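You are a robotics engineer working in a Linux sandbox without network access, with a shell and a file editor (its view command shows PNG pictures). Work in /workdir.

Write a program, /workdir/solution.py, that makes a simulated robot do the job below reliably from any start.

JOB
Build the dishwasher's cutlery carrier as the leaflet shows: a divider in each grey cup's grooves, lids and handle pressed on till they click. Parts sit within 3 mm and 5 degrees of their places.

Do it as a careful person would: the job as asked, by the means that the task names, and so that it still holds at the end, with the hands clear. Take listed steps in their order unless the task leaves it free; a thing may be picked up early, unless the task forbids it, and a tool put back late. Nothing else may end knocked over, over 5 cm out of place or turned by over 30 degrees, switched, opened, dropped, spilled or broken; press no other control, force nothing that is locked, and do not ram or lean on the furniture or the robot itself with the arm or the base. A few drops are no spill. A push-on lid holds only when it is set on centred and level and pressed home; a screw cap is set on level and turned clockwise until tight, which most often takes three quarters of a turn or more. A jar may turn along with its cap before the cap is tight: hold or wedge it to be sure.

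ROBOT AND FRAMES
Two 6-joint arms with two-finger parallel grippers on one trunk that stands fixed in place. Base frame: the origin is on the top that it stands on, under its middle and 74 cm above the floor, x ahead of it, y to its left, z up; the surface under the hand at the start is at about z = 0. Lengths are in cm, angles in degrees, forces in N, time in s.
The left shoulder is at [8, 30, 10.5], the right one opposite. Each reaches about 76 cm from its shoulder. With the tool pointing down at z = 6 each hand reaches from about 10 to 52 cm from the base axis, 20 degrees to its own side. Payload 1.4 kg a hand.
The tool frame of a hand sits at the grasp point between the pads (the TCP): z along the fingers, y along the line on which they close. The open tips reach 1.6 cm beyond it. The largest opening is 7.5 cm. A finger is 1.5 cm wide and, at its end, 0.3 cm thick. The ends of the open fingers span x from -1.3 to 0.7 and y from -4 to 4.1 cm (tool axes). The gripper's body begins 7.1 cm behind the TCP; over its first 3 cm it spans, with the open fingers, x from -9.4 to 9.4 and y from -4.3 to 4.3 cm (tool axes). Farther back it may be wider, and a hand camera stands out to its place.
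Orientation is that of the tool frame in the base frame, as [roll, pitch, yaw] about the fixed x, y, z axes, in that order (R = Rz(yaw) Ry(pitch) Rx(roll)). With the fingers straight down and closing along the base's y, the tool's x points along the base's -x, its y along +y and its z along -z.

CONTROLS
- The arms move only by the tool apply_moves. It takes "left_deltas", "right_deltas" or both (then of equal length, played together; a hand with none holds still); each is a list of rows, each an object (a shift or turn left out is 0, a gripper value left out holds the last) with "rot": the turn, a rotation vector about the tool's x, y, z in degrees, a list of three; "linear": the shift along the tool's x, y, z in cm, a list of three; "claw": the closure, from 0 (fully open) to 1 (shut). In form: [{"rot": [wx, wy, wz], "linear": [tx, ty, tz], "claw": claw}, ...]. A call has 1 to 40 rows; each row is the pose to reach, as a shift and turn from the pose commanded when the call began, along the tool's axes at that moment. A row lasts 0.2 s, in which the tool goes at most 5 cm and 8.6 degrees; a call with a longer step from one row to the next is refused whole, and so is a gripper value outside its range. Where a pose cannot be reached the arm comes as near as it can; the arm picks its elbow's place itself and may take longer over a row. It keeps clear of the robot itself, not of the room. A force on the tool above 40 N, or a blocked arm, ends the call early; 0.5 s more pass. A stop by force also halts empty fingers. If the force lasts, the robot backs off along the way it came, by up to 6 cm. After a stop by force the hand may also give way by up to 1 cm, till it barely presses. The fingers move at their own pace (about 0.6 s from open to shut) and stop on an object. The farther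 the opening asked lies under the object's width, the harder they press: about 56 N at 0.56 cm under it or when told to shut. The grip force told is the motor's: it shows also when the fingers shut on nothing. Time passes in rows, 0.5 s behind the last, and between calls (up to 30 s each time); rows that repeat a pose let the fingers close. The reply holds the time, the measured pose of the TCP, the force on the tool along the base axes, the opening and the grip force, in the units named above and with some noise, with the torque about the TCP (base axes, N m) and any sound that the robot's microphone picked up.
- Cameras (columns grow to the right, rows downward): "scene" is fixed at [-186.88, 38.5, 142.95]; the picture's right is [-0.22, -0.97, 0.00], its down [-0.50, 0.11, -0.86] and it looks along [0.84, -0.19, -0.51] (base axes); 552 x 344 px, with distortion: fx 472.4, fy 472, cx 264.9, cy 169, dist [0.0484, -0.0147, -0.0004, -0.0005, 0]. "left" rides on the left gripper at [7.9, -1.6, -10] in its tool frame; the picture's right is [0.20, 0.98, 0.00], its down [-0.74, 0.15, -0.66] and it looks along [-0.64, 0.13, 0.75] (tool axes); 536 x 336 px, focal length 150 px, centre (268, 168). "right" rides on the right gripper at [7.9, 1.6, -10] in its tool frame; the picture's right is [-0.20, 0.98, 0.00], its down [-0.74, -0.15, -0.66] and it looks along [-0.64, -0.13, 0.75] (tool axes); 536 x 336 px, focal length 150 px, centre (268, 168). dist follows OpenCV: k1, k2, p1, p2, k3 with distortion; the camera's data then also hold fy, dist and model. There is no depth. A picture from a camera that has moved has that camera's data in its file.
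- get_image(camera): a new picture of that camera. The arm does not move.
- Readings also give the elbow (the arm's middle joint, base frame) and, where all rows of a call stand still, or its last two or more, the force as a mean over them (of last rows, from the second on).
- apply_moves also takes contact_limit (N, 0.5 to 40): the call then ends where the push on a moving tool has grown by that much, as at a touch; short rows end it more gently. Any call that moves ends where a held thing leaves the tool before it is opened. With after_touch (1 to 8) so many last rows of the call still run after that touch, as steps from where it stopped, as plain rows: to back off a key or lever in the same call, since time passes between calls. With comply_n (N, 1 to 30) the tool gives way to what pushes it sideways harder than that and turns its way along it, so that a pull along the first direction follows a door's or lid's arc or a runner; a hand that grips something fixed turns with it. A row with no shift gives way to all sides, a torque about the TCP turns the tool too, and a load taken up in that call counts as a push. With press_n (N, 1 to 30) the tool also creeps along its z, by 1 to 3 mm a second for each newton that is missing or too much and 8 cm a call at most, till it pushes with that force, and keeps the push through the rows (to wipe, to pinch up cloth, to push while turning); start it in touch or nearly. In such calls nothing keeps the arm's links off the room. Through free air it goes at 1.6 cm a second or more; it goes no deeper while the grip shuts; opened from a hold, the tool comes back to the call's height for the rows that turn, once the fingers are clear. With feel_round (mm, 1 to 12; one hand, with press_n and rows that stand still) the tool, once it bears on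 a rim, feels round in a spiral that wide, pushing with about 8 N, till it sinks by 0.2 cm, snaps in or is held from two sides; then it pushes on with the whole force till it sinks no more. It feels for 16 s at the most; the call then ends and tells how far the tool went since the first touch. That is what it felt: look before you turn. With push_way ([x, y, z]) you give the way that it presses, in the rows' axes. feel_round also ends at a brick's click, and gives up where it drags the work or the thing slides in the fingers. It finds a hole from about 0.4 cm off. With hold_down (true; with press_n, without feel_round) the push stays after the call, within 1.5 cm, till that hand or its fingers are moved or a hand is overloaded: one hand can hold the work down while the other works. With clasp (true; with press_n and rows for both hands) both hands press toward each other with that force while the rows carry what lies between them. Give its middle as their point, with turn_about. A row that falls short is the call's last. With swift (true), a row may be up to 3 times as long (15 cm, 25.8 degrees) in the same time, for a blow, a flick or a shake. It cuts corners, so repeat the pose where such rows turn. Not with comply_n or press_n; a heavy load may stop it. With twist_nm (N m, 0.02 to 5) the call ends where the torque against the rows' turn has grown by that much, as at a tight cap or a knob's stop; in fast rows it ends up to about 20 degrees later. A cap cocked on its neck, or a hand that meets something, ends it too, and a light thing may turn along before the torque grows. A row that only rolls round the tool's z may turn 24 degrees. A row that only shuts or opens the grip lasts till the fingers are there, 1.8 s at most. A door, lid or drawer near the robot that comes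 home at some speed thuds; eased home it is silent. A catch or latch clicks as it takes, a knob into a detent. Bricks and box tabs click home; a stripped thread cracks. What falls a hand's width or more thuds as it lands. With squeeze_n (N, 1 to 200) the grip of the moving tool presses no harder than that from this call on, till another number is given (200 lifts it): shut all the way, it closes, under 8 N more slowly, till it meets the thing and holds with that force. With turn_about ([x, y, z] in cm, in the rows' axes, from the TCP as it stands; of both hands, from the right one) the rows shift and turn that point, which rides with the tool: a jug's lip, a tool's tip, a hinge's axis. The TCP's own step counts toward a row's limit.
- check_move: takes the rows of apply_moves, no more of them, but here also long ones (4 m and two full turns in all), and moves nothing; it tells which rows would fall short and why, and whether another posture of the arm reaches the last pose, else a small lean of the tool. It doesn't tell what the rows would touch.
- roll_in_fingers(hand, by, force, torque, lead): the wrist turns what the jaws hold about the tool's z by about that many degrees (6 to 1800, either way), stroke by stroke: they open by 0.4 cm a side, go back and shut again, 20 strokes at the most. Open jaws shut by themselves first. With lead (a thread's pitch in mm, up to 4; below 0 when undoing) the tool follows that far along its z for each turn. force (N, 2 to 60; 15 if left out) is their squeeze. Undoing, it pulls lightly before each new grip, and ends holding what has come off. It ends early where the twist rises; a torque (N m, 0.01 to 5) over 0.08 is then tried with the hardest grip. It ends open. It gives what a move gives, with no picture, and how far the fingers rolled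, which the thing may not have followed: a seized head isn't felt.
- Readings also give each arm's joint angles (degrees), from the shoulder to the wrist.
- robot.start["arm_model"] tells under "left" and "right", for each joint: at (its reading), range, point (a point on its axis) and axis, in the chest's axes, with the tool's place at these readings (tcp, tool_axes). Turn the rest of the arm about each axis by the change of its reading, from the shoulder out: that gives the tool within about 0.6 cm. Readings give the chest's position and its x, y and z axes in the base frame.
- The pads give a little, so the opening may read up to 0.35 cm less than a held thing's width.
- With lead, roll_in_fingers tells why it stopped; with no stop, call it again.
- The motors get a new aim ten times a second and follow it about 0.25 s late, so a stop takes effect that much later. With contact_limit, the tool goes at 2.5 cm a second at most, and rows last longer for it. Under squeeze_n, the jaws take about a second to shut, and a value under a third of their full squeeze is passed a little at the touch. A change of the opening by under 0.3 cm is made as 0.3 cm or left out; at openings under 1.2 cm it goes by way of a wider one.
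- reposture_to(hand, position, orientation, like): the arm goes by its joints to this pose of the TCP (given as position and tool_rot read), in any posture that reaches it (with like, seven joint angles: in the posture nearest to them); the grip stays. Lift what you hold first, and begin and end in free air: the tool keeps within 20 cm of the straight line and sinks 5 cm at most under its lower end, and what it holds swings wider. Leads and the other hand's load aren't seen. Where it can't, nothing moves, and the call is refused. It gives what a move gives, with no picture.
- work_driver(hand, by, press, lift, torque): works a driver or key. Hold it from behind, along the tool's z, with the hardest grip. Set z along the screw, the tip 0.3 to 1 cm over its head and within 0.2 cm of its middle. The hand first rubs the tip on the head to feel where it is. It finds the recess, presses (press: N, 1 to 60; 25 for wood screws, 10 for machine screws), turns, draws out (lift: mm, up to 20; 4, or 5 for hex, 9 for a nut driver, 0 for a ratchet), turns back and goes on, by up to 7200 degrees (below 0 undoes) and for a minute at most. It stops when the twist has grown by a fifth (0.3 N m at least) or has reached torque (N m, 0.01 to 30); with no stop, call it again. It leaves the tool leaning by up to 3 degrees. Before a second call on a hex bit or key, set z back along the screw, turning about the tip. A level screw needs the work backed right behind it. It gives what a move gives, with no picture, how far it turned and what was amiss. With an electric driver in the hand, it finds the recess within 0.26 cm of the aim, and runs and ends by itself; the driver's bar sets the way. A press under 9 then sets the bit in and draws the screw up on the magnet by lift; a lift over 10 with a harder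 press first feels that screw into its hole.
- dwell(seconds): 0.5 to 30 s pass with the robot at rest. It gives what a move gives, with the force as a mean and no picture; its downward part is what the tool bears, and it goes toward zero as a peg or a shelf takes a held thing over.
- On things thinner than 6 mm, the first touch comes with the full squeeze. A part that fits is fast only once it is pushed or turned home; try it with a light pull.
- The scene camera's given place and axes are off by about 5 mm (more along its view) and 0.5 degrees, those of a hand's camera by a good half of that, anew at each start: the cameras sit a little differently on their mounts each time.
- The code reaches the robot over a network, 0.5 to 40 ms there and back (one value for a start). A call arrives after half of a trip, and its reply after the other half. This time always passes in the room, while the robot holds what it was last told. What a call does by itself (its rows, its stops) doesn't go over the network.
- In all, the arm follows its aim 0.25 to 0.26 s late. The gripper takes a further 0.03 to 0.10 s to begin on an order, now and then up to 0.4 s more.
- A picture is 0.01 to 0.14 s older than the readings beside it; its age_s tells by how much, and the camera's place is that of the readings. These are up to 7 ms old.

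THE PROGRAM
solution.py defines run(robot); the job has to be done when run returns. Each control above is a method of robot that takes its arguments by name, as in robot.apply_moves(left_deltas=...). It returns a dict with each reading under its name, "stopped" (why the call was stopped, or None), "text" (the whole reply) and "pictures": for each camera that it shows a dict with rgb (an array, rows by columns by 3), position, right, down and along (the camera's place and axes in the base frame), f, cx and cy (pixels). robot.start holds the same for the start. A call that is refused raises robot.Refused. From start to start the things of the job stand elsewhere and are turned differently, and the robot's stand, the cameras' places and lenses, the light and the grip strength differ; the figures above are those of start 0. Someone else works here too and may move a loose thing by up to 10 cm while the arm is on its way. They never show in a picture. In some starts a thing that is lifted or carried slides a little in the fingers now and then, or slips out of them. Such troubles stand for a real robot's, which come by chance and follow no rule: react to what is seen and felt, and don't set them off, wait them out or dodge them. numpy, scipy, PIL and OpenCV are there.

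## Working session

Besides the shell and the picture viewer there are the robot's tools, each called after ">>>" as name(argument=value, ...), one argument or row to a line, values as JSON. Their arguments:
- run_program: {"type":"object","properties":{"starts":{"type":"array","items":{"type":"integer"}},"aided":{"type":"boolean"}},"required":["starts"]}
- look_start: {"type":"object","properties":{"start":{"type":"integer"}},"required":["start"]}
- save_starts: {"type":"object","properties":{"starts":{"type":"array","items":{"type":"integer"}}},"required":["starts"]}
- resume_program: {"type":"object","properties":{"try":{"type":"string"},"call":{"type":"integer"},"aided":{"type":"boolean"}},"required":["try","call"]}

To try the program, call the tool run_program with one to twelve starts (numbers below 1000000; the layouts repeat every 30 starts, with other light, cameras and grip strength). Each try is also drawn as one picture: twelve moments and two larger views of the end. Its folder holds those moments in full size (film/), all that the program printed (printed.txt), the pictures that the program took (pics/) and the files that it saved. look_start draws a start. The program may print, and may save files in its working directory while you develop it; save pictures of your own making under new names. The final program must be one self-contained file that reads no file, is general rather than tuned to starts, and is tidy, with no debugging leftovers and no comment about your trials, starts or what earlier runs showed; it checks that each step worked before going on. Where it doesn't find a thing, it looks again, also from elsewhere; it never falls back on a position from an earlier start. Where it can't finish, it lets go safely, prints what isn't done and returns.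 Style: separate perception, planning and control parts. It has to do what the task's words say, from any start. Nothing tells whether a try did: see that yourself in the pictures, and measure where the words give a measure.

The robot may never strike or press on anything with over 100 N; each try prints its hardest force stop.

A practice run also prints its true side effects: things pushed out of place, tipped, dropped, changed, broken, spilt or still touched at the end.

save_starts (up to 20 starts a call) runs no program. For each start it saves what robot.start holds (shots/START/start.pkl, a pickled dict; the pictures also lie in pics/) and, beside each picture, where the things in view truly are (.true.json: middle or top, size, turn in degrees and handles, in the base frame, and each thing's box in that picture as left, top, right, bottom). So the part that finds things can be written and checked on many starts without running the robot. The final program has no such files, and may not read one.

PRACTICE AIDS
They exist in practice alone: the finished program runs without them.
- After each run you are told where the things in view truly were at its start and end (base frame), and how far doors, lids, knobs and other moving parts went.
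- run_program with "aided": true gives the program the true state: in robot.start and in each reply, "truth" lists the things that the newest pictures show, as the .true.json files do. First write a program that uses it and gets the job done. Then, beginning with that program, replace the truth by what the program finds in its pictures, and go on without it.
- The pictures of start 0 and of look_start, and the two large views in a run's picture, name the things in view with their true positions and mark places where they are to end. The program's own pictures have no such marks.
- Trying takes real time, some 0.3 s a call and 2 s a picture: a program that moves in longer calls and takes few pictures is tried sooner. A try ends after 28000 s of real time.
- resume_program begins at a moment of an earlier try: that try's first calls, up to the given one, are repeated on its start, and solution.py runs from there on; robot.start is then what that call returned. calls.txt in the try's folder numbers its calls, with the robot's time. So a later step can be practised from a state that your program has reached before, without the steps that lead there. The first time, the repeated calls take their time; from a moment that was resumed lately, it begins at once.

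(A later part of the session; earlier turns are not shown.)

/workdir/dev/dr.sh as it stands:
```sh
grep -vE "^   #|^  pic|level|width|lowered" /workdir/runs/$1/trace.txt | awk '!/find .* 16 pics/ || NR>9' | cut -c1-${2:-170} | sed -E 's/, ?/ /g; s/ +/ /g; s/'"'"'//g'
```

>>> run_program(
  starts=[72,78,80,81,83,86,87,89],
  aided=true,
)

```text
start 72: the program ran to its end; ended at 881 s after 519 calls; force stops 0; side effects: none; picture: runs/021_start72/film.png
truly, at the start (base frame, cm): carrier frame middle [29.4, -30.1, 1.8], turned -91.0 degrees; cutlery cup middle [9.9, -13.3, 5.0], turned 145.0 degrees; divider middle [26.6, -53.5, 5.7], turned 0.0 degrees; cutlery cup middle [35.3, -7.9, 5.0], turned 5.0 degrees; divider middle [34.4, -53.5, 5.7], turned 0.0 degrees; cutlery cup middle [22.6, -7.5, 5.0], turned 39.0 degrees; divider middle [42.2, -53.5, 5.7], turned 0.0 degrees; small-parts cup middle [15.5, 5.4, 5.0], turned 123.0 degrees; slotted lid middle [44.4, -45.0, 1.3], turned -96.0 degrees; slotted lid middle [43.2, -26.7, 1.3], turned -95.0 degrees; slotted lid middle [43.8, -36.5, 1.3], turned -86.0 degrees; mesh lid middle [47.3, -10.8, 1.3], turned 5.0 degrees; carrier handle middle [31.2, -62.3, 10.1], turned -3.0 degrees; cold handle middle [38.9, 24.0, 1.3], turned -35.0 degrees; bell cover middle [29.9, 23.5, 1.4], turned -90.0 degrees; dome nut middle [46.4, 19.0, 1.1], turned -90.0 degrees
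truly, at the end (base frame, cm): carrier frame middle [22.7, -10.4, 1.8], turned -94.0 degrees; cutlery cup middle [23.5, -1.0, 5.4], turned 86.0 degrees; cutlery cup middle [22.9, -7.2, 5.4], turned -94.0 degrees; cutlery cup middle [22.5, -13.5, 5.4], turned -95.0 degrees; small-parts cup middle [22.0, -19.6, 5.4], turned 86.0 degrees; slotted lid middle [22.5, -13.5, 11.1], turned 85.0 degrees; slotted lid middle [22.9, -7.2, 11.1], turned 86.0 degrees; mesh lid middle [22.0, -19.6, 11.1], turned 86.0 degrees; carrier handle middle [22.7, -10.4, 9.3], turned -94.0 degrees; faucet base middle [35.4, 46.0, 6.3], turned -90.0 degrees; bell cover middle [29.9, 23.5, 1.4], turned -90.0 degrees; divider stand middle [34.4, -53.4, 1.5], turned -1.0 degrees; handle stand middle [31.2, -62.2, 1.7], turned -3.0 degrees; faucet leaflet middle [62.3, 46.0, 13.3], turned -90.0 degrees; carrier leaflet middle [62.7, -30.8, 13.3], turned -89.0 degrees
Setback: the green cup slipped out of the fingers
Setback: the divider slipped out of the fingers
Setback: the handle slipped out of the fingers
Setback: the handle does not go in
Setback: the handle does not go in
The carrier is built.
calls 519 sim 881.1 real 1684 cpu 131

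start 78: the program ran to its end; ended at 618 s after 294 calls; force stops 0; side effects: none; picture: runs/021_start78/film.png
truly, at the start (base frame, cm): carrier frame middle [26.8, 0.7, 1.8], turned -85.0 degrees; cutlery cup middle [13.3, 4.2, 5.0], turned -137.0 degrees; divider middle [24.6, -22.7, 5.7], turned -1.0 degrees; cutlery cup middle [29.7, 34.8, 5.0], turned 169.0 degrees; divider middle [32.4, -22.8, 5.7], turned -1.0 degrees; cutlery cup middle [9.8, 15.9, 5.0], turned 127.0 degrees; divider middle [40.2, -22.9, 5.7], turned -1.0 degrees; small-parts cup middle [37.2, 23.4, 5.0], turned -124.0 degrees; slotted lid middle [40.0, -14.4, 1.3], turned -83.0 degrees; slotted lid middle [42.6, 3.8, 1.3], turned -81.0 degrees; slotted lid middle [40.1, -5.4, 1.3], turned -95.0 degrees; mesh lid middle [42.6, 13.3, 1.3], turned -91.0 degrees; carrier handle middle [27.1, -33.5, 10.1], turned 9.0 degrees; divider stand middle [32.4, -22.8, 1.5], turned -1.0 degrees; handle stand middle [27.1, -33.3, 1.7], turned 9.0 degrees; hot handle middle [38.9, 44.0, 1.3], turned -70.0 degrees
truly, at the end (base frame, cm): carrier frame middle [25.0, 1.1, 1.8], turned -92.0 degrees; cutlery cup middle [25.4, 10.4, 5.4], turned -92.0 degrees; divider middle [24.6, -22.7, 5.7], turned -1.0 degrees; cutlery cup middle [25.1, 4.2, 5.4], turned 88.0 degrees; divider middle [32.4, -22.8, 5.7], turned -1.0 degrees; cutlery cup middle [25.0, -2.0, 5.4], turned 88.0 degrees; divider middle [40.2, -22.9, 5.7], turned -1.0 degrees; small-parts cup middle [40.9, -12.4, 3.5], turned 6.0 degrees; slotted lid middle [33.7, -13.6, 1.7], turned -99.0 degrees; slotted lid middle [42.3, 3.7, 1.3], turned -84.0 degrees; slotted lid middle [40.0, -2.6, 1.8], turned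 -104.0 degrees; mesh lid middle [42.6, 13.3, 1.3], turned -91.0 degrees; carrier handle middle [27.0, -33.3, 10.1], turned 9.0 degrees; filter housing middle [25.4, -52.0, 6.0], turned -90.0 degrees; filter housing middle [15.4, -52.0, 6.0], turned -90.0 degrees; bonnet nut middle [22.4, 45.0, 0.8], turned -90.0 degrees
Setback: the green cup slipped out of the fingers
Setback: no way to seat a green cup
Setback: missed the green cup
Not in place: green cup, mesh lid, slotted lid, slotted lid, slotted lid, divider, divider, divider, handle
calls 294 sim 618.5 real 1094 cpu 191

start 80: the program ran to its end; ended at 783 s after 459 calls; force stops 0; side effects: none; picture: runs/021_start80/film.png
truly, at the start (base frame, cm): carrier frame middle [16.0, -8.4, 1.8], turned 85.0 degrees; cutlery cup middle [20.9, 13.6, 5.0], turned -103.0 degrees; divider middle [22.0, -29.7, 5.7], turned 3.0 degrees; cutlery cup middle [41.1, 25.1, 5.0], turned -85.0 degrees; divider middle [29.8, -29.2, 5.7], turned 3.0 degrees; cutlery cup middle [19.5, 28.6, 5.0], turned 92.0 degrees; divider middle [37.6, -28.8, 5.7], turned 3.0 degrees; small-parts cup middle [46.3, 11.1, 5.0], turned 175.0 degrees; slotted lid middle [30.7, -17.7, 1.3], turned -153.0 degrees; slotted lid middle [26.9, 2.8, 1.3], turned 4.0 degrees; slotted lid middle [42.6, -13.9, 1.3], turned 77.0 degrees; mesh lid middle [39.8, -1.9, 1.3], turned -101.0 degrees; carrier handle middle [39.9, -43.0, 10.1], turned -4.0 degrees; hot handle middle [38.9, 34.0, 1.3], turned -70.0 degrees; divider stand middle [29.8, -29.2, 1.5], turned 3.0 degrees; bell cover middle [29.9, 35.0, 1.4], turned -90.0 degrees
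truly, at the end (base frame, cm): carrier frame middle [15.9, -8.6, 1.8], turned 85.0 degrees; cutlery cup middle [16.8, 0.7, 5.4], turned -95.0 degrees; divider middle [15.5, -11.8, 5.2], turned 85.0 degrees; cutlery cup middle [16.1, -5.5, 5.4], turned -95.0 degrees; divider middle [16.1, -5.4, 5.2], turned 85.0 degrees; cutlery cup middle [15.6, -11.8, 5.4], turned 85.0 degrees; divider middle [16.8, 0.7, 5.2], turned 85.0 degrees; small-parts cup middle [15.0, -17.9, 5.4], turned -95.0 degrees; slotted lid middle [16.1, -5.5, 11.1], turned -95.0 degrees; slotted lid middle [15.6, -11.8, 11.1], turned 85.0 degrees; slotted lid middle [16.8, 0.7, 11.1], turned 85.0 degrees; mesh lid middle [15.0, -17.9, 11.1], turned -95.0 degrees; carrier handle middle [15.9, -8.6, 9.3], turned 85.0 degrees; bonnet nut middle [22.4, 35.0, 0.8], turned -90.0 degrees; bell cover middle [29.9, 35.0, 1.4], turned -90.0 degrees; bonnet nut middle [22.4, 43.5, 0.8], turned -90.0 degrees
Setback: the grey cup slipped out of the fingers
Setback: the divider slipped out of the fingers
Setback: the handle slipped out of the fingers
The carrier is built.
calls 459 sim 783.1 real 1428 cpu 133

start 81: the program ran to its end; ended at 746 s after 433 calls; force stops 0; side effects: none; picture: runs/021_start81/film.png
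truly, at the start (base frame, cm): carrier frame middle [25.7, -22.3, 1.8], turned 100.0 degrees; cutlery cup middle [26.0, -1.4, 5.0], turned -93.0 degrees; divider middle [26.4, -43.4, 5.7], turned 1.0 degrees; cutlery cup middle [51.3, 14.4, 5.0], turned 147.0 degrees; divider middle [34.2, -43.3, 5.7], turned 1.0 degrees; cutlery cup middle [18.9, 13.5, 5.0], turned -133.0 degrees; divider middle [42.0, -43.2, 5.7], turned 1.0 degrees; small-parts cup middle [35.0, 12.6, 5.0], turned -8.0 degrees; slotted lid middle [45.0, -34.3, 1.3], turned -86.0 degrees; slotted lid middle [41.8, -11.2, 1.3], turned -72.0 degrees; slotted lid middle [44.2, -22.0, 1.3], turned 121.0 degrees; mesh lid middle [44.6, -0.1, 1.3], turned 140.0 degrees; carrier handle middle [35.9, -52.6, 10.1], turned 5.0 degrees; cold handle middle [38.9, 34.0, 1.3], turned -35.0 degrees; hot handle middle [38.9, 24.0, 1.3], turned -70.0 degrees; filter housing middle [15.4, -72.0, 6.0], turned -90.0 degrees
truly, at the end (base frame, cm): carrier frame middle [21.2, -10.2, 1.8], turned 86.0 degrees; cutlery cup middle [21.8, -0.9, 5.4], turned -94.0 degrees; divider middle [20.9, -13.2, 5.2], turned 86.0 degrees; cutlery cup middle [20.9, -13.3, 5.4], turned 86.0 degrees; divider middle [21.4, -7.0, 5.2], turned 86.0 degrees; cutlery cup middle [21.4, -7.1, 5.4], turned -94.0 degrees; divider middle [21.8, -0.9, 5.2], turned 86.0 degrees; small-parts cup middle [20.5, -19.5, 5.4], turned -94.0 degrees; slotted lid middle [21.4, -7.1, 11.1], turned 86.0 degrees; slotted lid middle [20.9, -13.3, 11.1], turned -94.0 degrees; slotted lid middle [21.8, -0.9, 11.1], turned -94.0 degrees; mesh lid middle [20.5, -19.5, 11.1], turned 87.0 degrees; carrier handle middle [21.2, -10.2, 9.3], turned 86.0 degrees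; bonnet nut middle [22.4, 33.5, 0.8], turned -90.0 degrees; bell cover middle [29.9, 33.5, 1.4], turned -90.0 degrees; divider stand middle [34.2, -43.2, 1.5], turned 1.0 degrees
Setback: the grey cup is not where it was
Setback: the divider slipped out of the fingers
Setback: the handle slipped out of the fingers
The carrier is built.
calls 433 sim 746.1 real 1358 cpu 126

start 83: the program ran to its end; ended at 709 s after 372 calls; force stops 0; side effects: none; picture: runs/021_start83/film.png
truly, at the start (base frame, cm): carrier frame middle [21.7, -2.2, 1.8], turned -69.0 degrees; cutlery cup middle [15.6, 21.7, 5.0], turned -89.0 degrees; divider middle [21.5, -22.7, 5.7], turned -2.0 degrees; cutlery cup middle [48.7, 30.8, 5.0], turned 17.0 degrees; divider middle [29.3, -23.0, 5.7], turned -2.0 degrees; cutlery cup middle [22.9, 35.9, 5.0], turned -11.0 degrees; divider middle [37.1, -23.3, 5.7], turned -2.0 degrees; small-parts cup middle [38.0, 23.4, 5.0], turned -93.0 degrees; slotted lid middle [41.7, -14.3, 1.3], turned -93.0 degrees; slotted lid middle [38.1, 2.7, 1.3], turned -82.0 degrees; slotted lid middle [41.0, -5.8, 1.3], turned -98.0 degrees; mesh lid middle [42.4, 13.3, 1.3], turned -91.0 degrees; carrier handle middle [35.5, -33.7, 10.1], turned 5.0 degrees; divider stand middle [29.3, -23.0, 1.5], turned -2.0 degrees; hot handle middle [38.9, 44.0, 1.3], turned -70.0 degrees; handle stand middle [35.6, -33.7, 1.7], turned 5.0 degrees
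truly, at the end (base frame, cm): carrier frame middle [20.8, 0.0, 1.8], turned -65.0 degrees; cutlery cup middle [22.0, -2.8, 5.4], turned -65.0 degrees; divider middle [21.5, -22.7, 5.7], turned -2.0 degrees; cutlery cup middle [16.8, 8.5, 5.4], turned -65.0 degrees; divider middle [29.3, -23.0, 5.7], turned -2.0 degrees; cutlery cup middle [19.5, 2.8, 5.4], turned -65.0 degrees; divider middle [37.1, -23.3, 5.7], turned -2.0 degrees; small-parts cup middle [32.2, 1.8, 3.6], turned -163.0 degrees; slotted lid middle [41.7, -14.3, 1.3], turned -93.0 degrees; slotted lid middle [39.0, 3.1, 1.3], turned -73.0 degrees; slotted lid middle [41.8, -7.4, 1.3], turned -84.0 degrees; mesh lid middle [42.4, 13.3, 1.3], turned -91.0 degrees; carrier handle middle [35.5, -33.7, 10.1], turned 5.0 degrees; filter housing middle [25.4, -52.0, 6.0], turned -90.0 degrees; bonnet nut middle [22.4, 45.0, 0.8], turned -90.0 degrees; filter housing middle [15.4, -52.0, 6.0], turned -90.0 degrees
Setback: the frame is not where it was
Setback: the frame is not where it was
Setback: the frame is not where it was
Setback: the frame is not where it was
Setback: the green cup slipped out of the fingers
Setback: missed the green cup
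Setback: missed the green cup
Setback: missed the green cup
Setback: missed the green cup
Setback: missed the green cup
Setback: missed the green cup
Setback: missed the green cup
Setback: missed the green cup
Setback: missed the green cup
Setback: missed the green cup
Setback: missed the green cup
Setback: missed the green cup
Not in place: green cup, mesh lid, slotted lid, slotted lid, slotted lid, divider, divider, divider, handle
calls 372 sim 709.0 real 1311 cpu 135

start 86: the program ran to its end; ended at 1132 s after 645 calls; force stops 0; side effects: none; picture: runs/021_start86/film.png
truly, at the start (base frame, cm): carrier frame middle [24.0, -29.1, 1.8], turned -83.0 degrees; cutlery cup middle [13.4, -7.3, 5.0], turned -75.0 degrees; divider middle [13.9, -50.1, 5.7], turned -10.0 degrees; cutlery cup middle [56.0, -2.5, 5.0], turned -64.0 degrees; divider middle [21.6, -51.4, 5.7], turned -10.0 degrees; cutlery cup middle [30.3, -6.6, 5.0], turned 89.0 degrees; divider middle [29.3, -52.7, 5.7], turned -10.0 degrees; small-parts cup middle [41.7, -7.7, 5.0], turned -78.0 degrees; slotted lid middle [41.6, -50.1, 1.3], turned -77.0 degrees; slotted lid middle [43.2, -26.2, 1.3], turned -76.0 degrees; slotted lid middle [41.5, -40.0, 1.3], turned -112.0 degrees; mesh lid middle [42.7, -16.8, 1.3], turned -92.0 degrees; carrier handle middle [35.2, -64.9, 10.1], turned -8.0 degrees; cold handle middle [38.9, 24.0, 1.3], turned -35.0 degrees; bell cover middle [29.9, 23.5, 1.4], turned -90.0 degrees; dome nut middle [46.4, 19.0, 1.1], turned -90.0 degrees
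truly, at the end (base frame, cm): carrier frame middle [23.1, -10.4, 1.8], turned -93.0 degrees; cutlery cup middle [23.3, -7.3, 5.4], turned -93.0 degrees; cutlery cup middle [22.9, -13.5, 5.4], turned -93.0 degrees; cutlery cup middle [23.6, -1.1, 5.4], turned 87.0 degrees; small-parts cup middle [22.5, -19.7, 5.4], turned -93.0 degrees; slotted lid middle [23.6, -1.1, 11.1], turned -93.0 degrees; slotted lid middle [22.9, -13.5, 11.1], turned 87.0 degrees; slotted lid middle [23.3, -7.3, 11.1], turned 87.0 degrees; mesh lid middle [22.5, -19.7, 11.1], turned -94.0 degrees; carrier handle middle [23.1, -10.4, 9.3], turned 86.0 degrees; faucet base middle [35.4, 46.0, 6.3], turned -90.0 degrees; divider stand middle [21.6, -51.2, 1.5], turned -10.0 degrees; bell cover middle [29.9, 23.5, 1.4], turned -90.0 degrees; cold handle middle [38.9, 24.0, 1.3], turned -35.0 degrees; bell cover middle [29.9, 15.0, 1.4], turned -90.0 degrees; handle stand middle [35.2, -64.9, 1.7], turned -8.0 degrees
Setback: the divider slipped out of the fingers
Setback: the divider does not go in
Setback: the divider does not go in
Setback: the divider does not go in
Setback: the divider does not go in
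Setback: the divider does not go in
Setback: the slotted lid slipped out of the fingers
Setback: the handle slipped out of the fingers
The carrier is built.
calls 645 sim 1131.9 real 2143 cpu 157

start 87: the program ran to its end; ended at 758 s after 446 calls; force stops 0; side effects: none; picture: runs/021_start87/film.png
truly, at the start (base frame, cm): carrier frame middle [21.7, -19.9, 1.8], turned 95.0 degrees; cutlery cup middle [15.7, 2.9, 5.0], turned -30.0 degrees; divider middle [14.4, -40.0, 5.7], turned 0.0 degrees; cutlery cup middle [54.9, 11.7, 5.0], turned 12.0 degrees; divider middle [22.2, -40.0, 5.7], turned 0.0 degrees; cutlery cup middle [28.6, 19.0, 5.0], turned 76.0 degrees; divider middle [30.0, -40.0, 5.7], turned 0.0 degrees; small-parts cup middle [33.3, 6.7, 5.0], turned -88.0 degrees; slotted lid middle [36.1, -30.5, 1.3], turned -84.0 degrees; slotted lid middle [36.2, -11.1, 1.3], turned -92.0 degrees; slotted lid middle [36.3, -20.9, 1.3], turned -89.0 degrees; mesh lid middle [34.1, -2.7, 1.3], turned -84.0 degrees; carrier handle middle [26.7, -50.0, 10.1], turned -4.0 degrees; dome nut middle [41.4, 34.0, 1.1], turned -90.0 degrees; hot handle middle [33.9, 29.0, 1.3], turned -70.0 degrees; cold handle middle [33.9, 39.0, 1.3], turned -35.0 degrees
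truly, at the end (base frame, cm): carrier frame middle [22.5, -10.8, 1.8], turned 86.0 degrees; cutlery cup middle [23.3, -1.4, 5.4], turned 86.0 degrees; divider middle [22.3, -13.8, 5.2], turned 85.0 degrees; cutlery cup middle [22.3, -13.9, 5.4], turned -95.0 degrees; divider middle [22.8, -7.6, 5.2], turned 86.0 degrees; cutlery cup middle [22.8, -7.6, 5.4], turned 86.0 degrees; divider middle [23.3, -1.4, 5.2], turned 86.0 degrees; small-parts cup middle [21.9, -20.1, 5.4], turned -95.0 degrees; slotted lid middle [22.3, -13.9, 11.1], turned 85.0 degrees; slotted lid middle [23.3, -1.4, 11.1], turned -94.0 degrees; slotted lid middle [22.8, -7.6, 11.1], turned -94.0 degrees; mesh lid middle [21.9, -20.1, 11.1], turned -95.0 degrees; carrier handle middle [22.5, -10.8, 9.3], turned 86.0 degrees; divider stand middle [22.2, -40.0, 1.5], turned 0.0 degrees; bell cover middle [24.9, 38.5, 1.4], turned -90.0 degrees; bonnet nut middle [17.4, 38.5, 0.8], turned -90.0 degrees
Setback: the grey cup slipped out of the fingers
Setback: the divider slipped out of the fingers
Setback: missed the divider
Setback: the mesh lid slipped out of the fingers
The carrier is built.
calls 446 sim 757.9 real 1374 cpu 128

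start 89: the program ran to its end; ended at 743 s after 428 calls; force stops 0; side effects: none; picture: runs/021_start89/film.png
truly, at the start (base frame, cm): carrier frame middle [22.9, -18.9, 1.8], turned -79.0 degrees; cutlery cup middle [18.2, 3.7, 5.0], turned -78.0 degrees; divider middle [14.7, -39.4, 5.7], turned 0.0 degrees; cutlery cup middle [49.4, 13.5, 5.0], turned 141.0 degrees; divider middle [22.5, -39.5, 5.7], turned 0.0 degrees; cutlery cup middle [5.8, 10.5, 5.0], turned -178.0 degrees; divider middle [30.3, -39.5, 5.7], turned 0.0 degrees; small-parts cup middle [38.7, 1.9, 5.0], turned -107.0 degrees; slotted lid middle [37.6, -29.1, 1.3], turned -147.0 degrees; slotted lid middle [40.6, -16.0, 1.3], turned -86.0 degrees; slotted lid middle [48.1, -27.4, 1.3], turned 2.0 degrees; mesh lid middle [45.5, -7.5, 1.3], turned -79.0 degrees; carrier handle middle [32.3, -53.7, 10.1], turned -6.0 degrees; cold handle middle [38.9, 34.0, 1.3], turned -35.0 degrees; hot handle middle [38.9, 24.0, 1.3], turned -70.0 degrees; filter housing middle [15.4, -72.0, 6.0], turned -90.0 degrees
truly, at the end (base frame, cm): carrier frame middle [22.5, -10.5, 1.8], turned -92.0 degrees; cutlery cup middle [22.6, -7.4, 5.4], turned -92.0 degrees; cutlery cup middle [22.3, -13.6, 5.4], turned 87.0 degrees; divider middle [22.6, -7.3, 5.2], turned 87.0 degrees; small-parts cup middle [22.1, -19.9, 5.4], turned -93.0 degrees; slotted lid middle [22.6, -7.4, 11.1], turned -93.0 degrees; slotted lid middle [22.3, -13.6, 11.1], turned -93.0 degrees; mesh lid middle [22.1, -19.9, 11.1], turned -93.0 degrees; carrier handle middle [22.5, -10.5, 9.3], turned 88.0 degrees; divider stand middle [22.5, -39.4, 1.5], turned -1.0 degrees; bonnet nut middle [22.4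, 33.5, 0.8], turned -90.0 degrees; bell cover middle [29.9, 33.5, 1.4], turned -90.0 degrees; bonnet nut middle [22.4, 25.0, 0.8], turned -90.0 degrees; bell cover middle [29.9, 25.0, 1.4], turned -90.0 degrees; cold handle middle [38.9, 34.0, 1.3], turned -35.0 degrees; handle stand middle [32.3, -53.7, 1.7], turned -6.0 degrees
Setback: the grey cup slipped out of the fingers
Setback: the divider slipped out of the fingers
Setback: the handle slipped out of the fingers
The carrier is built.
calls 428 sim 743.5 real 1340 cpu 117
```

```bash
cd /workdir; bash dev/dr.sh 021_start83 140 | head -42; grep -n -B7 "frame is not where" runs/021_start83/trace.txt | grep -v "^.*   #" | cut -c1-260 | head -40
```

```text
CHECKPOINT 36 grey cup
[64.0 #36] grey cup left cost 1.45 [0. 4.35 8.9 ] [1 1]
[120.8 #55] grey cup left cost 1.99 [ 0. -4.35 8.9 ] [-1 1]
[139.4 #66] SETBACK Setback(the frame is not where it was)
 find frame0 True 3 pics [0.52 0.30 0.29] [21.81 -1.42] 112 err [0.31 0.28] 2s
[171.0 #77] grey cup left cost 0.78 [ 0.01 -4.34 8.88] [-1 1]
[176.9 #80] SETBACK Setback(the frame is not where it was)
 find frame0 True 3 pics [0.58 0.28 0.28] [21.58 -1.12] 113 err [0.28 0.18] 2s
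[204.6 #91] grey cup left cost 0.62 [ 0. -4.35 8.87] [30. 14.]
[213.4 #97] grey cup left cost 2.15 [0. 4.35 8.9 ] [-1 1]
[239.0 #117] grey cup left cost 2.72 [ 0. -4.35 8.9 ] [-1 1]
[255.7 #128] SETBACK Setback(the frame is not where it was)
 find frame0 True 3 pics [0.60 0.33] [21.22 -0.34] 114 err [0.12 0.36] 2s
[279.3 #139] grey cup left cost 0.97 [-0.05 -4.34 8.79] [-1 1]
[285.4 #142] SETBACK Setback(the frame is not where it was)
 find frame0 True 3 pics [0.56 0.28] [21.02 0.36] 115 err [0.22 0.26] 2s
[312.6 #153] grey cup left cost 0.59 [-0.05 -4.34 8.78] [30. 14.]
[325.4 #160] grey cup right cost 2.11 [-2.75 2. 8.9 ] [-1 1]
CHECKPOINT 180 green cup
[357.3 #181] green cup left cost 3.60 [0. 4.35 8.9 ] [-1 1]
DROP green cup 10 19
[374.5 #191] SETBACK Setback(the green cup slipped out of the fingers)
 find green_cup0 True 3 pics [0.23 0.19 0.15 0.43 0.57 0.47 0.34 0.34 0.30 0.56 0.56 0.00] [49.14 14.41]
[403.4 #202] green cup left cost 6.72 [-0. -3.2 1.47] None
[414.4 #212] hand over green cup right 0.69 False [-2.75 -2. 8.9 ] [37.93 10.25 25.3 ]
[434.8 #224] SETBACK Setback(missed the green cup)
[441.5 #225] hand over green cup right 1.01 False [-2.75 -2. 8.9 ] [26.62 10.32 30.99]
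[461.3 #237] SETBACK Setback(missed the green cup)
[469.1 #238] hand over green cup right 0.69 False [2.75 2. 8.9 ] [32.5 7.74 31.69]
[485.4 #250] SETBACK Setback(missed the green cup)
[491.6 #251] hand over green cup right 0.73 False [ 2.75 -2. 8.9 ] [36.93 7.3 25.22]
[507.3 #263] SETBACK Setback(missed the green cup)
[513.0 #264] hand over green cup right 0.69 False [2.75 2. 8.9 ] [41.53 1.92 22.52]
[529.0 #276] SETBACK Setback(missed the green cup)
[534.9 #277] hand over green cup right 0.70 False [2.75 2. 8.9 ] [39.53 7.04 27.58]
[550.6 #289] SETBACK Setback(missed the green cup)
[556.8 #290] hand over green cup right 0.73 False [ 2.75 -2. 8.9 ] [41.08 -6.4 29.9 ]
[573.2 #302] SETBACK Setback(missed the green cup)
[579.0 #303] hand over green cup right 0.98 False [-2.75 -2. 8.9 ] [34.39 -1.79 22.49]
[596.1 #315] SETBACK Setback(missed the green cup)
[602.8 #316] hand over green cup right 1.02 False [2.75 2. 8.9 ] [35.49 4.49 31.64]
[619.5 #328] SETBACK Setback(missed the green cup)
59-[130.3 #61] width 0.23
61-  pic25 #63 t=132.0 l jump 0.18 0.35  grey_cup2:0.72/418/0.77 e=[-0.13  0.    0.05] -0.0 tilt 0.5/1 others 0.62 0.70 0.81 0.00 0.63
63-  pic26 #65 t=138.2 l jump 0.17 0.38  grey_cup2:0.63/379/0.65 e=[ 0.19 -0.02 -0.23] 1.1 tilt 9.6/9 frame0:0.00/0/0.00 BAD e=[ 0.25 -0.06  0.  ] 0.3 tilt 0.0/0 others 0.61 0.64 0.74 0.66
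65:[139.4 #66] SETBACK Setback('the frame is not where it was')
--
72-  pic32 #76 t=163.9 r jump 0.07 0.44  others 0.73 0.69 0.55 0.72 0.75 0.85
73-  find frame0 True 3 pics ['0.52', '0.30', '0.29'] [21.81 -1.42] 112 err [0.31 0.28] 2s
75-[171.0 #77] grey cup left cost 0.78 [ 0.01 -4.34  8.88] [-1  1]
77-  pic33 #79 t=175.8 l jump 0.18 0.29  grey_cup2:0.63/376/0.65 e=[ 0.24  0.08 -0.26] 1.1 tilt 9.7/9 frame0:0.00/0/0.00 BAD e=[ 0.3   0.28 -0.  ] 0.3 tilt 0.0/0 others 0.57 0.65 0.74 0.66
79:[176.9 #80] SETBACK Setback('the frame is not where it was')
--
127-[247.8 #123] width 0.23
129-  pic51 #125 t=249.5 l jump 0.09 0.28  grey_cup1:0.61/411/0.76 e=[ 0.04  0.04 -0.  ] 0.8 tilt 0.0/0 others 0.65 0.00 0.54 0.73 0.64
131-  pic52 #127 t=254.6 l jump 0.14 0.27  grey_cup1:0.67/380/0.65 e=[ 0.29  0.14 -0.23] 1.1 tilt 9.5/9 frame0:0.00/0/0.00 BAD e=[ 0.31  0.24 -0.01] 0.9 tilt 0.0/0 others 0.62 0.77 0.71 0.00
133:[255.7 #128] SETBACK Setback('the frame is not where it was')
--
140-  pic58 #138 t=272.4 r jump 0.11 0.22  others 0.73 0.77 0.70 0.71 0.70 0.40
141-  find frame0 True 3 pics ['0.60', '0.33'] [21.22 -0.34] 114 err [0.12 0.36] 2s
143-[279.3 #139] grey cup left cost 0.97 [-0.05 -4.34  8.79] [-1  1]
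145-  pic59 #141 t=284.3 l jump 0.07 0.11  grey_cup1:0.66/379/0.66 e=[ 0.37  0.05 -0.2 ] 0.6 tilt 8.9/9 frame0:0.00/0/0.00 BAD e=[ 0.12  0.37 -0.  ] 0.1 tilt 0.0/0 others 0.58 0.75 0.67 0.00
147:[285.4 #142] SETBACK Setback('the frame is not where it was')
```

```bash
cd /workdir && bash dev/dr.sh 021_start86 140 | grep -v "attempt failed" | sed -n 8,40p; bash dev/dr.sh 021_start72 140 | grep -A14 "DROP handle"
```

```text
CHECKPOINT 131 divider
[229.0 #131] haul green cup right 1.74 [ 21.4 -19.27]
[250.2 #141] divider right cost 2.04 [0. 0. 8.2] [-1 1]
DROP divider 8 24
[266.2 #152] SETBACK Setback(the divider slipped out of the fingers)
 find divider0 True 3 pics [0.22 0.14 0.13 0.11 0.22 0.09 0.63 0.27 0.20 0.64 0.29 -0.30 0.01] [ 40.4
[280.9 #161] drag divider right 4.35 [ 40.48 -33.61 0.33] [ 25.59 -38.89 0.33] 49.90
 find divider0 True 3 pics [0.17 0.15 0.15 0.61 0.54 0.15 0.18 0.41 0.05 0.61 0.61 -0.30 0.01] [ 32.6
[325.4 #177] divider right cost 6.60 [ 0. -0.7 7.7] None
[343.0 #185] hand over divider left 1.71 False [0. 0. 8.2] [37.33 8.14 19.33]
[368.1 #197] divider left cost 1.45 [-0.39 -0.01 8.17] [1 1]
 SLIP grey_cup0 [-0.39 0.03 0.42 0.46 -0.38 0.11]
[432.1 #235] SETBACK Setback(the divider does not go in)
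[432.1 #235] divider left cost 1.50 [-0.49 -0.09 8.55] [1 1]
[497.6 #274] SETBACK Setback(the divider does not go in)
[497.6 #274] divider left cost 1.57 [-0.56 -0.11 8.36] [1 1]
[561.0 #312] SETBACK Setback(the divider does not go in)
[561.0 #312] divider left cost 1.87 [-0.67 -0.13 8.27] [1 1]
[620.1 #349] SETBACK Setback(the divider does not go in)
[620.1 #349] divider left cost 1.99 [-0.7 -0.14 8.22] [1 1]
[681.1 #386] SETBACK Setback(the divider does not go in)
[681.1 #386] hand over divider right 1.97 False [ 0. -0. 0.7] [24.63 -5.39 30.91]
[707.0 #400] divider right cost 1.59 [ 0.55 -0.06 0.57] [-1 1]
[731.2 #413] divider right cost 2.20 [0. 0. 8.2] [-1 1]
[767.6 #434] divider right cost 2.70 [0. 0. 8.2] [-1 1]
CHECKPOINT 455 slotted lid
[803.0 #455] slotted lid right cost 1.98 [0. 0. 2.8] [-1 1]
DROP slotted lid 17 25
[822.6 #465] SETBACK Setback(the slotted lid slipped out of the fingers)
 find slotted_lid2 False 3 pics [0.13 0.23 0.14 0.12 0.07 0.09 0.17 0.15 0.00] [22.75 -1.54] 87 err - 3s
 find slotted_lid2 True 6 pics [0.47 0.33 0.30 0.09 0.29 0.18 0.30 0.15 0.00] [ 37.1 -14.07] 164 err [-1.02 -0.1
[858.0 #483] slotted lid right cost 3.90 [0. 0. 2.8] [-1 1]
[898.2 #506] slotted lid right cost 2.19 [0. 0. 2.8] [-1 1]
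DROP handle 16 23
[580.1 #337] SETBACK Setback(the handle slipped out of the fingers)
 find handle0 True 3 pics [0.00 0.00 0.00 0.27 0.34 0.29 0.40 0.29 0.24 0.00 0.00 0.02 0.00] [ 27.22 
[595.9 #346] handle right cost 5.39 [-13.75 0.17 11.9 ] None
[610.5 #354] hand over handle left 2.64 False [ 0. 0. 16.5] [ 17.53 -18.77 15.58]
[636.1 #366] handle left cost 1.80 [ 0.02 0.02 16.17] [-1 1]
[662.2 #383] attempt failed
[679.9 #396] attempt failed
[697.8 #409] attempt failed
[716.7 #422] attempt failed
[726.0 #425] SETBACK Setback(the handle does not go in)
[726.0 #425] handle left cost 1.79 [-0. 0.01 16.02] [-1 1]
[750.8 #442] attempt failed
[768.8 #454] attempt failed
[786.5 #465] attempt failed
```

```bash
cd /workdir && sed -n 25,82p runs/021_start83/trace.txt | cut -c1-230; python3 dev/view.py 021_start83 "[21,22,26,33]" 2 2
```

```text
  find grey_cup0 True 16 pics ['0.54', '0.49', '0.49'] [48.18 31.03] 17 err [-0.52  0.23] 6s
  find grey_cup1 True 16 pics ['0.49', '0.49', '0.08'] [15.51 21.61] 91 err [-0.09 -0.09] 6s
  find grey_cup2 True 16 pics ['0.56', '0.08', '0.10'] [22.63 35.87] 170 err [-0.27 -0.03] 6s
CHECKPOINT 36 grey cup
[64.0 #36] grey cup left cost 1.45 [0.   4.35 8.9 ] [1 1]
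   #37 t=96.5 l rows=10 {} [45.8  34.96 13.99] F [0.9 0.6 0.3] w 2.55 
  pic16 #38 t=96.5 l jump 0.47 0.33  grey_cup0:0.72/376/0.97 e=[-0.31  0.16  0.  ] 0.2 tilt 0.0/0 others 0.74 0.90 0.00 0.00 0.00
   #39 t=98.1 l rows=5 {} [46.56 34.77 12.11] F [-0.9 -0.3 -0.2] w 2.55 
  pic17 #40 t=98.1 l jump 0.09 0.10  grey_cup0:0.67/409/0.96 e=[-0.31  0.16  0.  ] 0.3 tilt 0.0/0 others 0.84 0.78 0.00 0.00 0.00
   #41 t=99.9 l rows=6 {} [47.39 34.95  9.19] F [-1.2 -1.  -0.5] w 2.55 
   #42 t=101.9 l rows=1 {'squeeze_n': 40} [47.38 34.98  9.21] F [ 0.5 -1.1  0.4] w 0.23 
[101.9 #42] width 0.23
   #43 t=103.8 l rows=6 {} [47.28 34.93 12.05] F [-3.5  0.  -1.6] w 0.23 
  pic18 #44 t=103.8 l jump 0.08 0.16  grey_cup0:0.68/423/0.77 e=[-0.19  0.18 -0.14] 0.3 tilt 0.5/0 others 0.90 0.86 0.00 0.00 0.00
   #45 t=108.7 l rows=20 {} [20.95  9.29 15.11] F [ 0.2 -1.3  0. ] w 0.23 
  pic19 #46 t=108.7 l jump 0.08 0.10  grey_cup0:0.62/411/0.77 e=[-0.01 -0.   -0.12] 1.0 tilt 9.3/9 frame0:0.67/146/0.17 e=[ 0.14  0.1  -0.  ] 0.5 tilt 0.0/0 others 0.69 0.66 0.68 0.64
   #47 t=110.4 l rows=5 {} [21.5   8.45 13.8 ] F [-0.3  0.6  0. ] w 0.23 
  pic20 #48 t=110.4 l jump 0.06 0.25  grey_cup0:0.63/411/0.77 e=[ 0.08  0.05 -0.12] 0.6 tilt 9.2/9 frame0:0.65/160/0.19 e=[0.15 0.07 0.  ] 0.4 tilt 0.0/0 others 0.68 0.66 0.69 0.60
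   #49 t=111.6 l rows=2 {} [21.62  8.43 13.93] F [-0.7  0.7 -0.4] w 0.23 
   #50 t=116.1 l rows=20 {} [22.26  7.58 11.44] F [-0.1 -0.3 -0.5] w 0.23 
  pic21 #51 t=116.1 l jump 0.12 0.35  grey_cup0:0.62/380/0.65 e=[ 0.1  -0.12 -0.15] 1.0 tilt 0.3/0 frame0:0.62/142/0.18 e=[ 0.23 -0.09  0.  ] 0.4 tilt 0.0/0 others 0.76 0.70 0.66 0.63
[116.1 #51] level 1.50 1.47 [-0.04 -0.02  1.45  0.05  0.26  0.56]
   #52 t=117.8 l rows=5 {'contact_limit': 12} [22.28  7.56  9.83] F [ 0.  -0.1  2.8] w 0.23 
[117.8 #52] lowered -0.13
   #53 t=118.9 l rows=2 {} [22.23  7.5   9.84] F [ 0.6 -0.3  0.7] w 2.62 
   #54 t=120.8 l rows=7 {} [21.74  8.86 14.29] F [ 0.   0.2 -0.5] w 2.62 
  pic22 #55 t=120.8 l jump 0.06 0.19  grey_cup0:0.65/368/0.83 e=[ 0.06 -0.08 -0.1 ] 1.2 tilt 0.0/0 others 0.62 0.68 0.71 0.65 0.71
[120.8 #55] grey cup left cost 1.99 [ 0.   -4.35  8.9 ] [-1  1]
   #56 t=124.4 l rows=12 {} [22.17 41.09 13.95] F [ 0.9 -1.2  0.4] w 2.62 
  pic23 #57 t=124.4 l jump 0.11 0.28  grey_cup2:0.72/372/0.97 e=[-0.31  0.02  0.  ] 0.9 tilt 0.0/0 others 0.62 0.67 0.78 0.74 0.62
   #58 t=126.2 l rows=5 {} [22.6  40.83 12.25] F [-1.2 -0.1 -0.2] w 2.62 
  pic24 #59 t=126.2 l jump 0.09 0.16  grey_cup2:0.71/412/0.96 e=[-0.3   0.01  0.  ] 0.9 tilt 0.0/0 others 0.63 0.65 0.00 0.76 0.64
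   #60 t=128.1 l rows=6 {} [23.46 40.64  9.25] F [1.  0.5 0. ] w 2.62 
   #61 t=130.3 l rows=1 {'squeeze_n': 40} [23.47 40.6   9.16] F [-0.4  0.7  0.3] w 0.23 
[130.3 #61] width 0.23
   #62 t=132.0 l rows=6 {} [23.41 40.47 11.92] F [-0.2 -0.1 -1.4] w 0.23 
  pic25 #63 t=132.0 l jump 0.18 0.35  grey_cup2:0.72/418/0.77 e=[-0.13  0.    0.05] -0.0 tilt 0.5/1 others 0.62 0.70 0.81 0.00 0.63
   #64 t=138.2 l rows=23 {} [24.6  -0.35 14.7 ] F [-1.   2.2 -1.5] w 0.23 
  pic26 #65 t=138.2 l jump 0.17 0.38  grey_cup2:0.63/379/0.65 e=[ 0.19 -0.02 -0.23] 1.1 tilt 9.6/9 frame0:0.00/0/0.00 BAD e=[ 0.25 -0.06  0.  ] 0.3 tilt 0.0/0 others 0.61 0.64 0.74 0.66
   #66 t=139.4 l rows=2 {} [24.38 -0.5  14.8 ] F [-0.8  1.5 -1.9] w 0.23 
[139.4 #66] SETBACK Setback('the frame is not where it was')
   #67 t=143.7 l rows=19 {} [24.17 38.46 25.9 ] F [-0.4 -0.7 -2.2] w 0.23 
   #69 t=150.9 r rows=31 {} [27.21  3.96 16.75] F [1.4 2.5 1.5] w 7.49 
  pic28 #70 t=150.9 r jump 0.38 0.50  others 0.83 0.83 0.80 0.63 0.82 0.66
   #72 t=158.4 r rows=32 {} [16.2  -2.75 15.98] F [-0.1  0.  -0.4] w 7.49 
  pic30 #73 t=158.4 r jump 0.20 0.31  others 0.81 0.78 0.73 0.80 0.83 0.92
   #75 t=163.9 r rows=22 {} [24.54 -9.34 15.98] F [-1.1  0.1  0. ] w 7.49 
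  pic32 #76 t=163.9 r jump 0.07 0.44  others 0.73 0.69 0.55 0.72 0.75 0.85
  find frame0 True 3 pics ['0.52', '0.30', '0.29'] [21.81 -1.42] 112 err [0.31 0.28] 2s
   #77 t=171.0 r rows=20 {} [ 24.18 -38.54  25.94] F [-0.4  0.  -2.4] w 7.49 
[171.0 #77] grey cup left cost 0.78 [ 0.01 -4.34  8.88] [-1  1]
   #78 t=175.8 l rows=19 {} [24.31  0.26 14.93] F [ 0.   1.6 -1.2] w 0.23 
  pic33 #79 t=175.8 l jump 0.18 0.29  grey_cup2:0.63/376/0.65 e=[ 0.24  0.08 -0.26] 1.1 tilt 9.7/9 frame0:0.00/0/0.00 BAD e=[ 0.3   0.28 -0.  ] 0.3 tilt 0.0/0 others 0.57 0.65 0.74 0.66
   #80 t=176.9 l rows=2 {} [24.12  0.06 14.89] F [ 0.   1.4 -1.7] w 0.23 
[176.9 #80] SETBACK Setback('the frame is not where it was')
   #81 t=181.2 l rows=19 {} [24.08 38.44 26.01] F [-0.4  1.3  0.2] w 0.23 
   #83 t=188.2 r rows=30 {} [27.54  5.59 16.35] F [-0.4 -0.4 -0.5] w 7.49 
  pic35 #84 t=188.2 r jump 0.11 0.34  others 0.82 0.81 0.83 0.82 0.59 0.67
```

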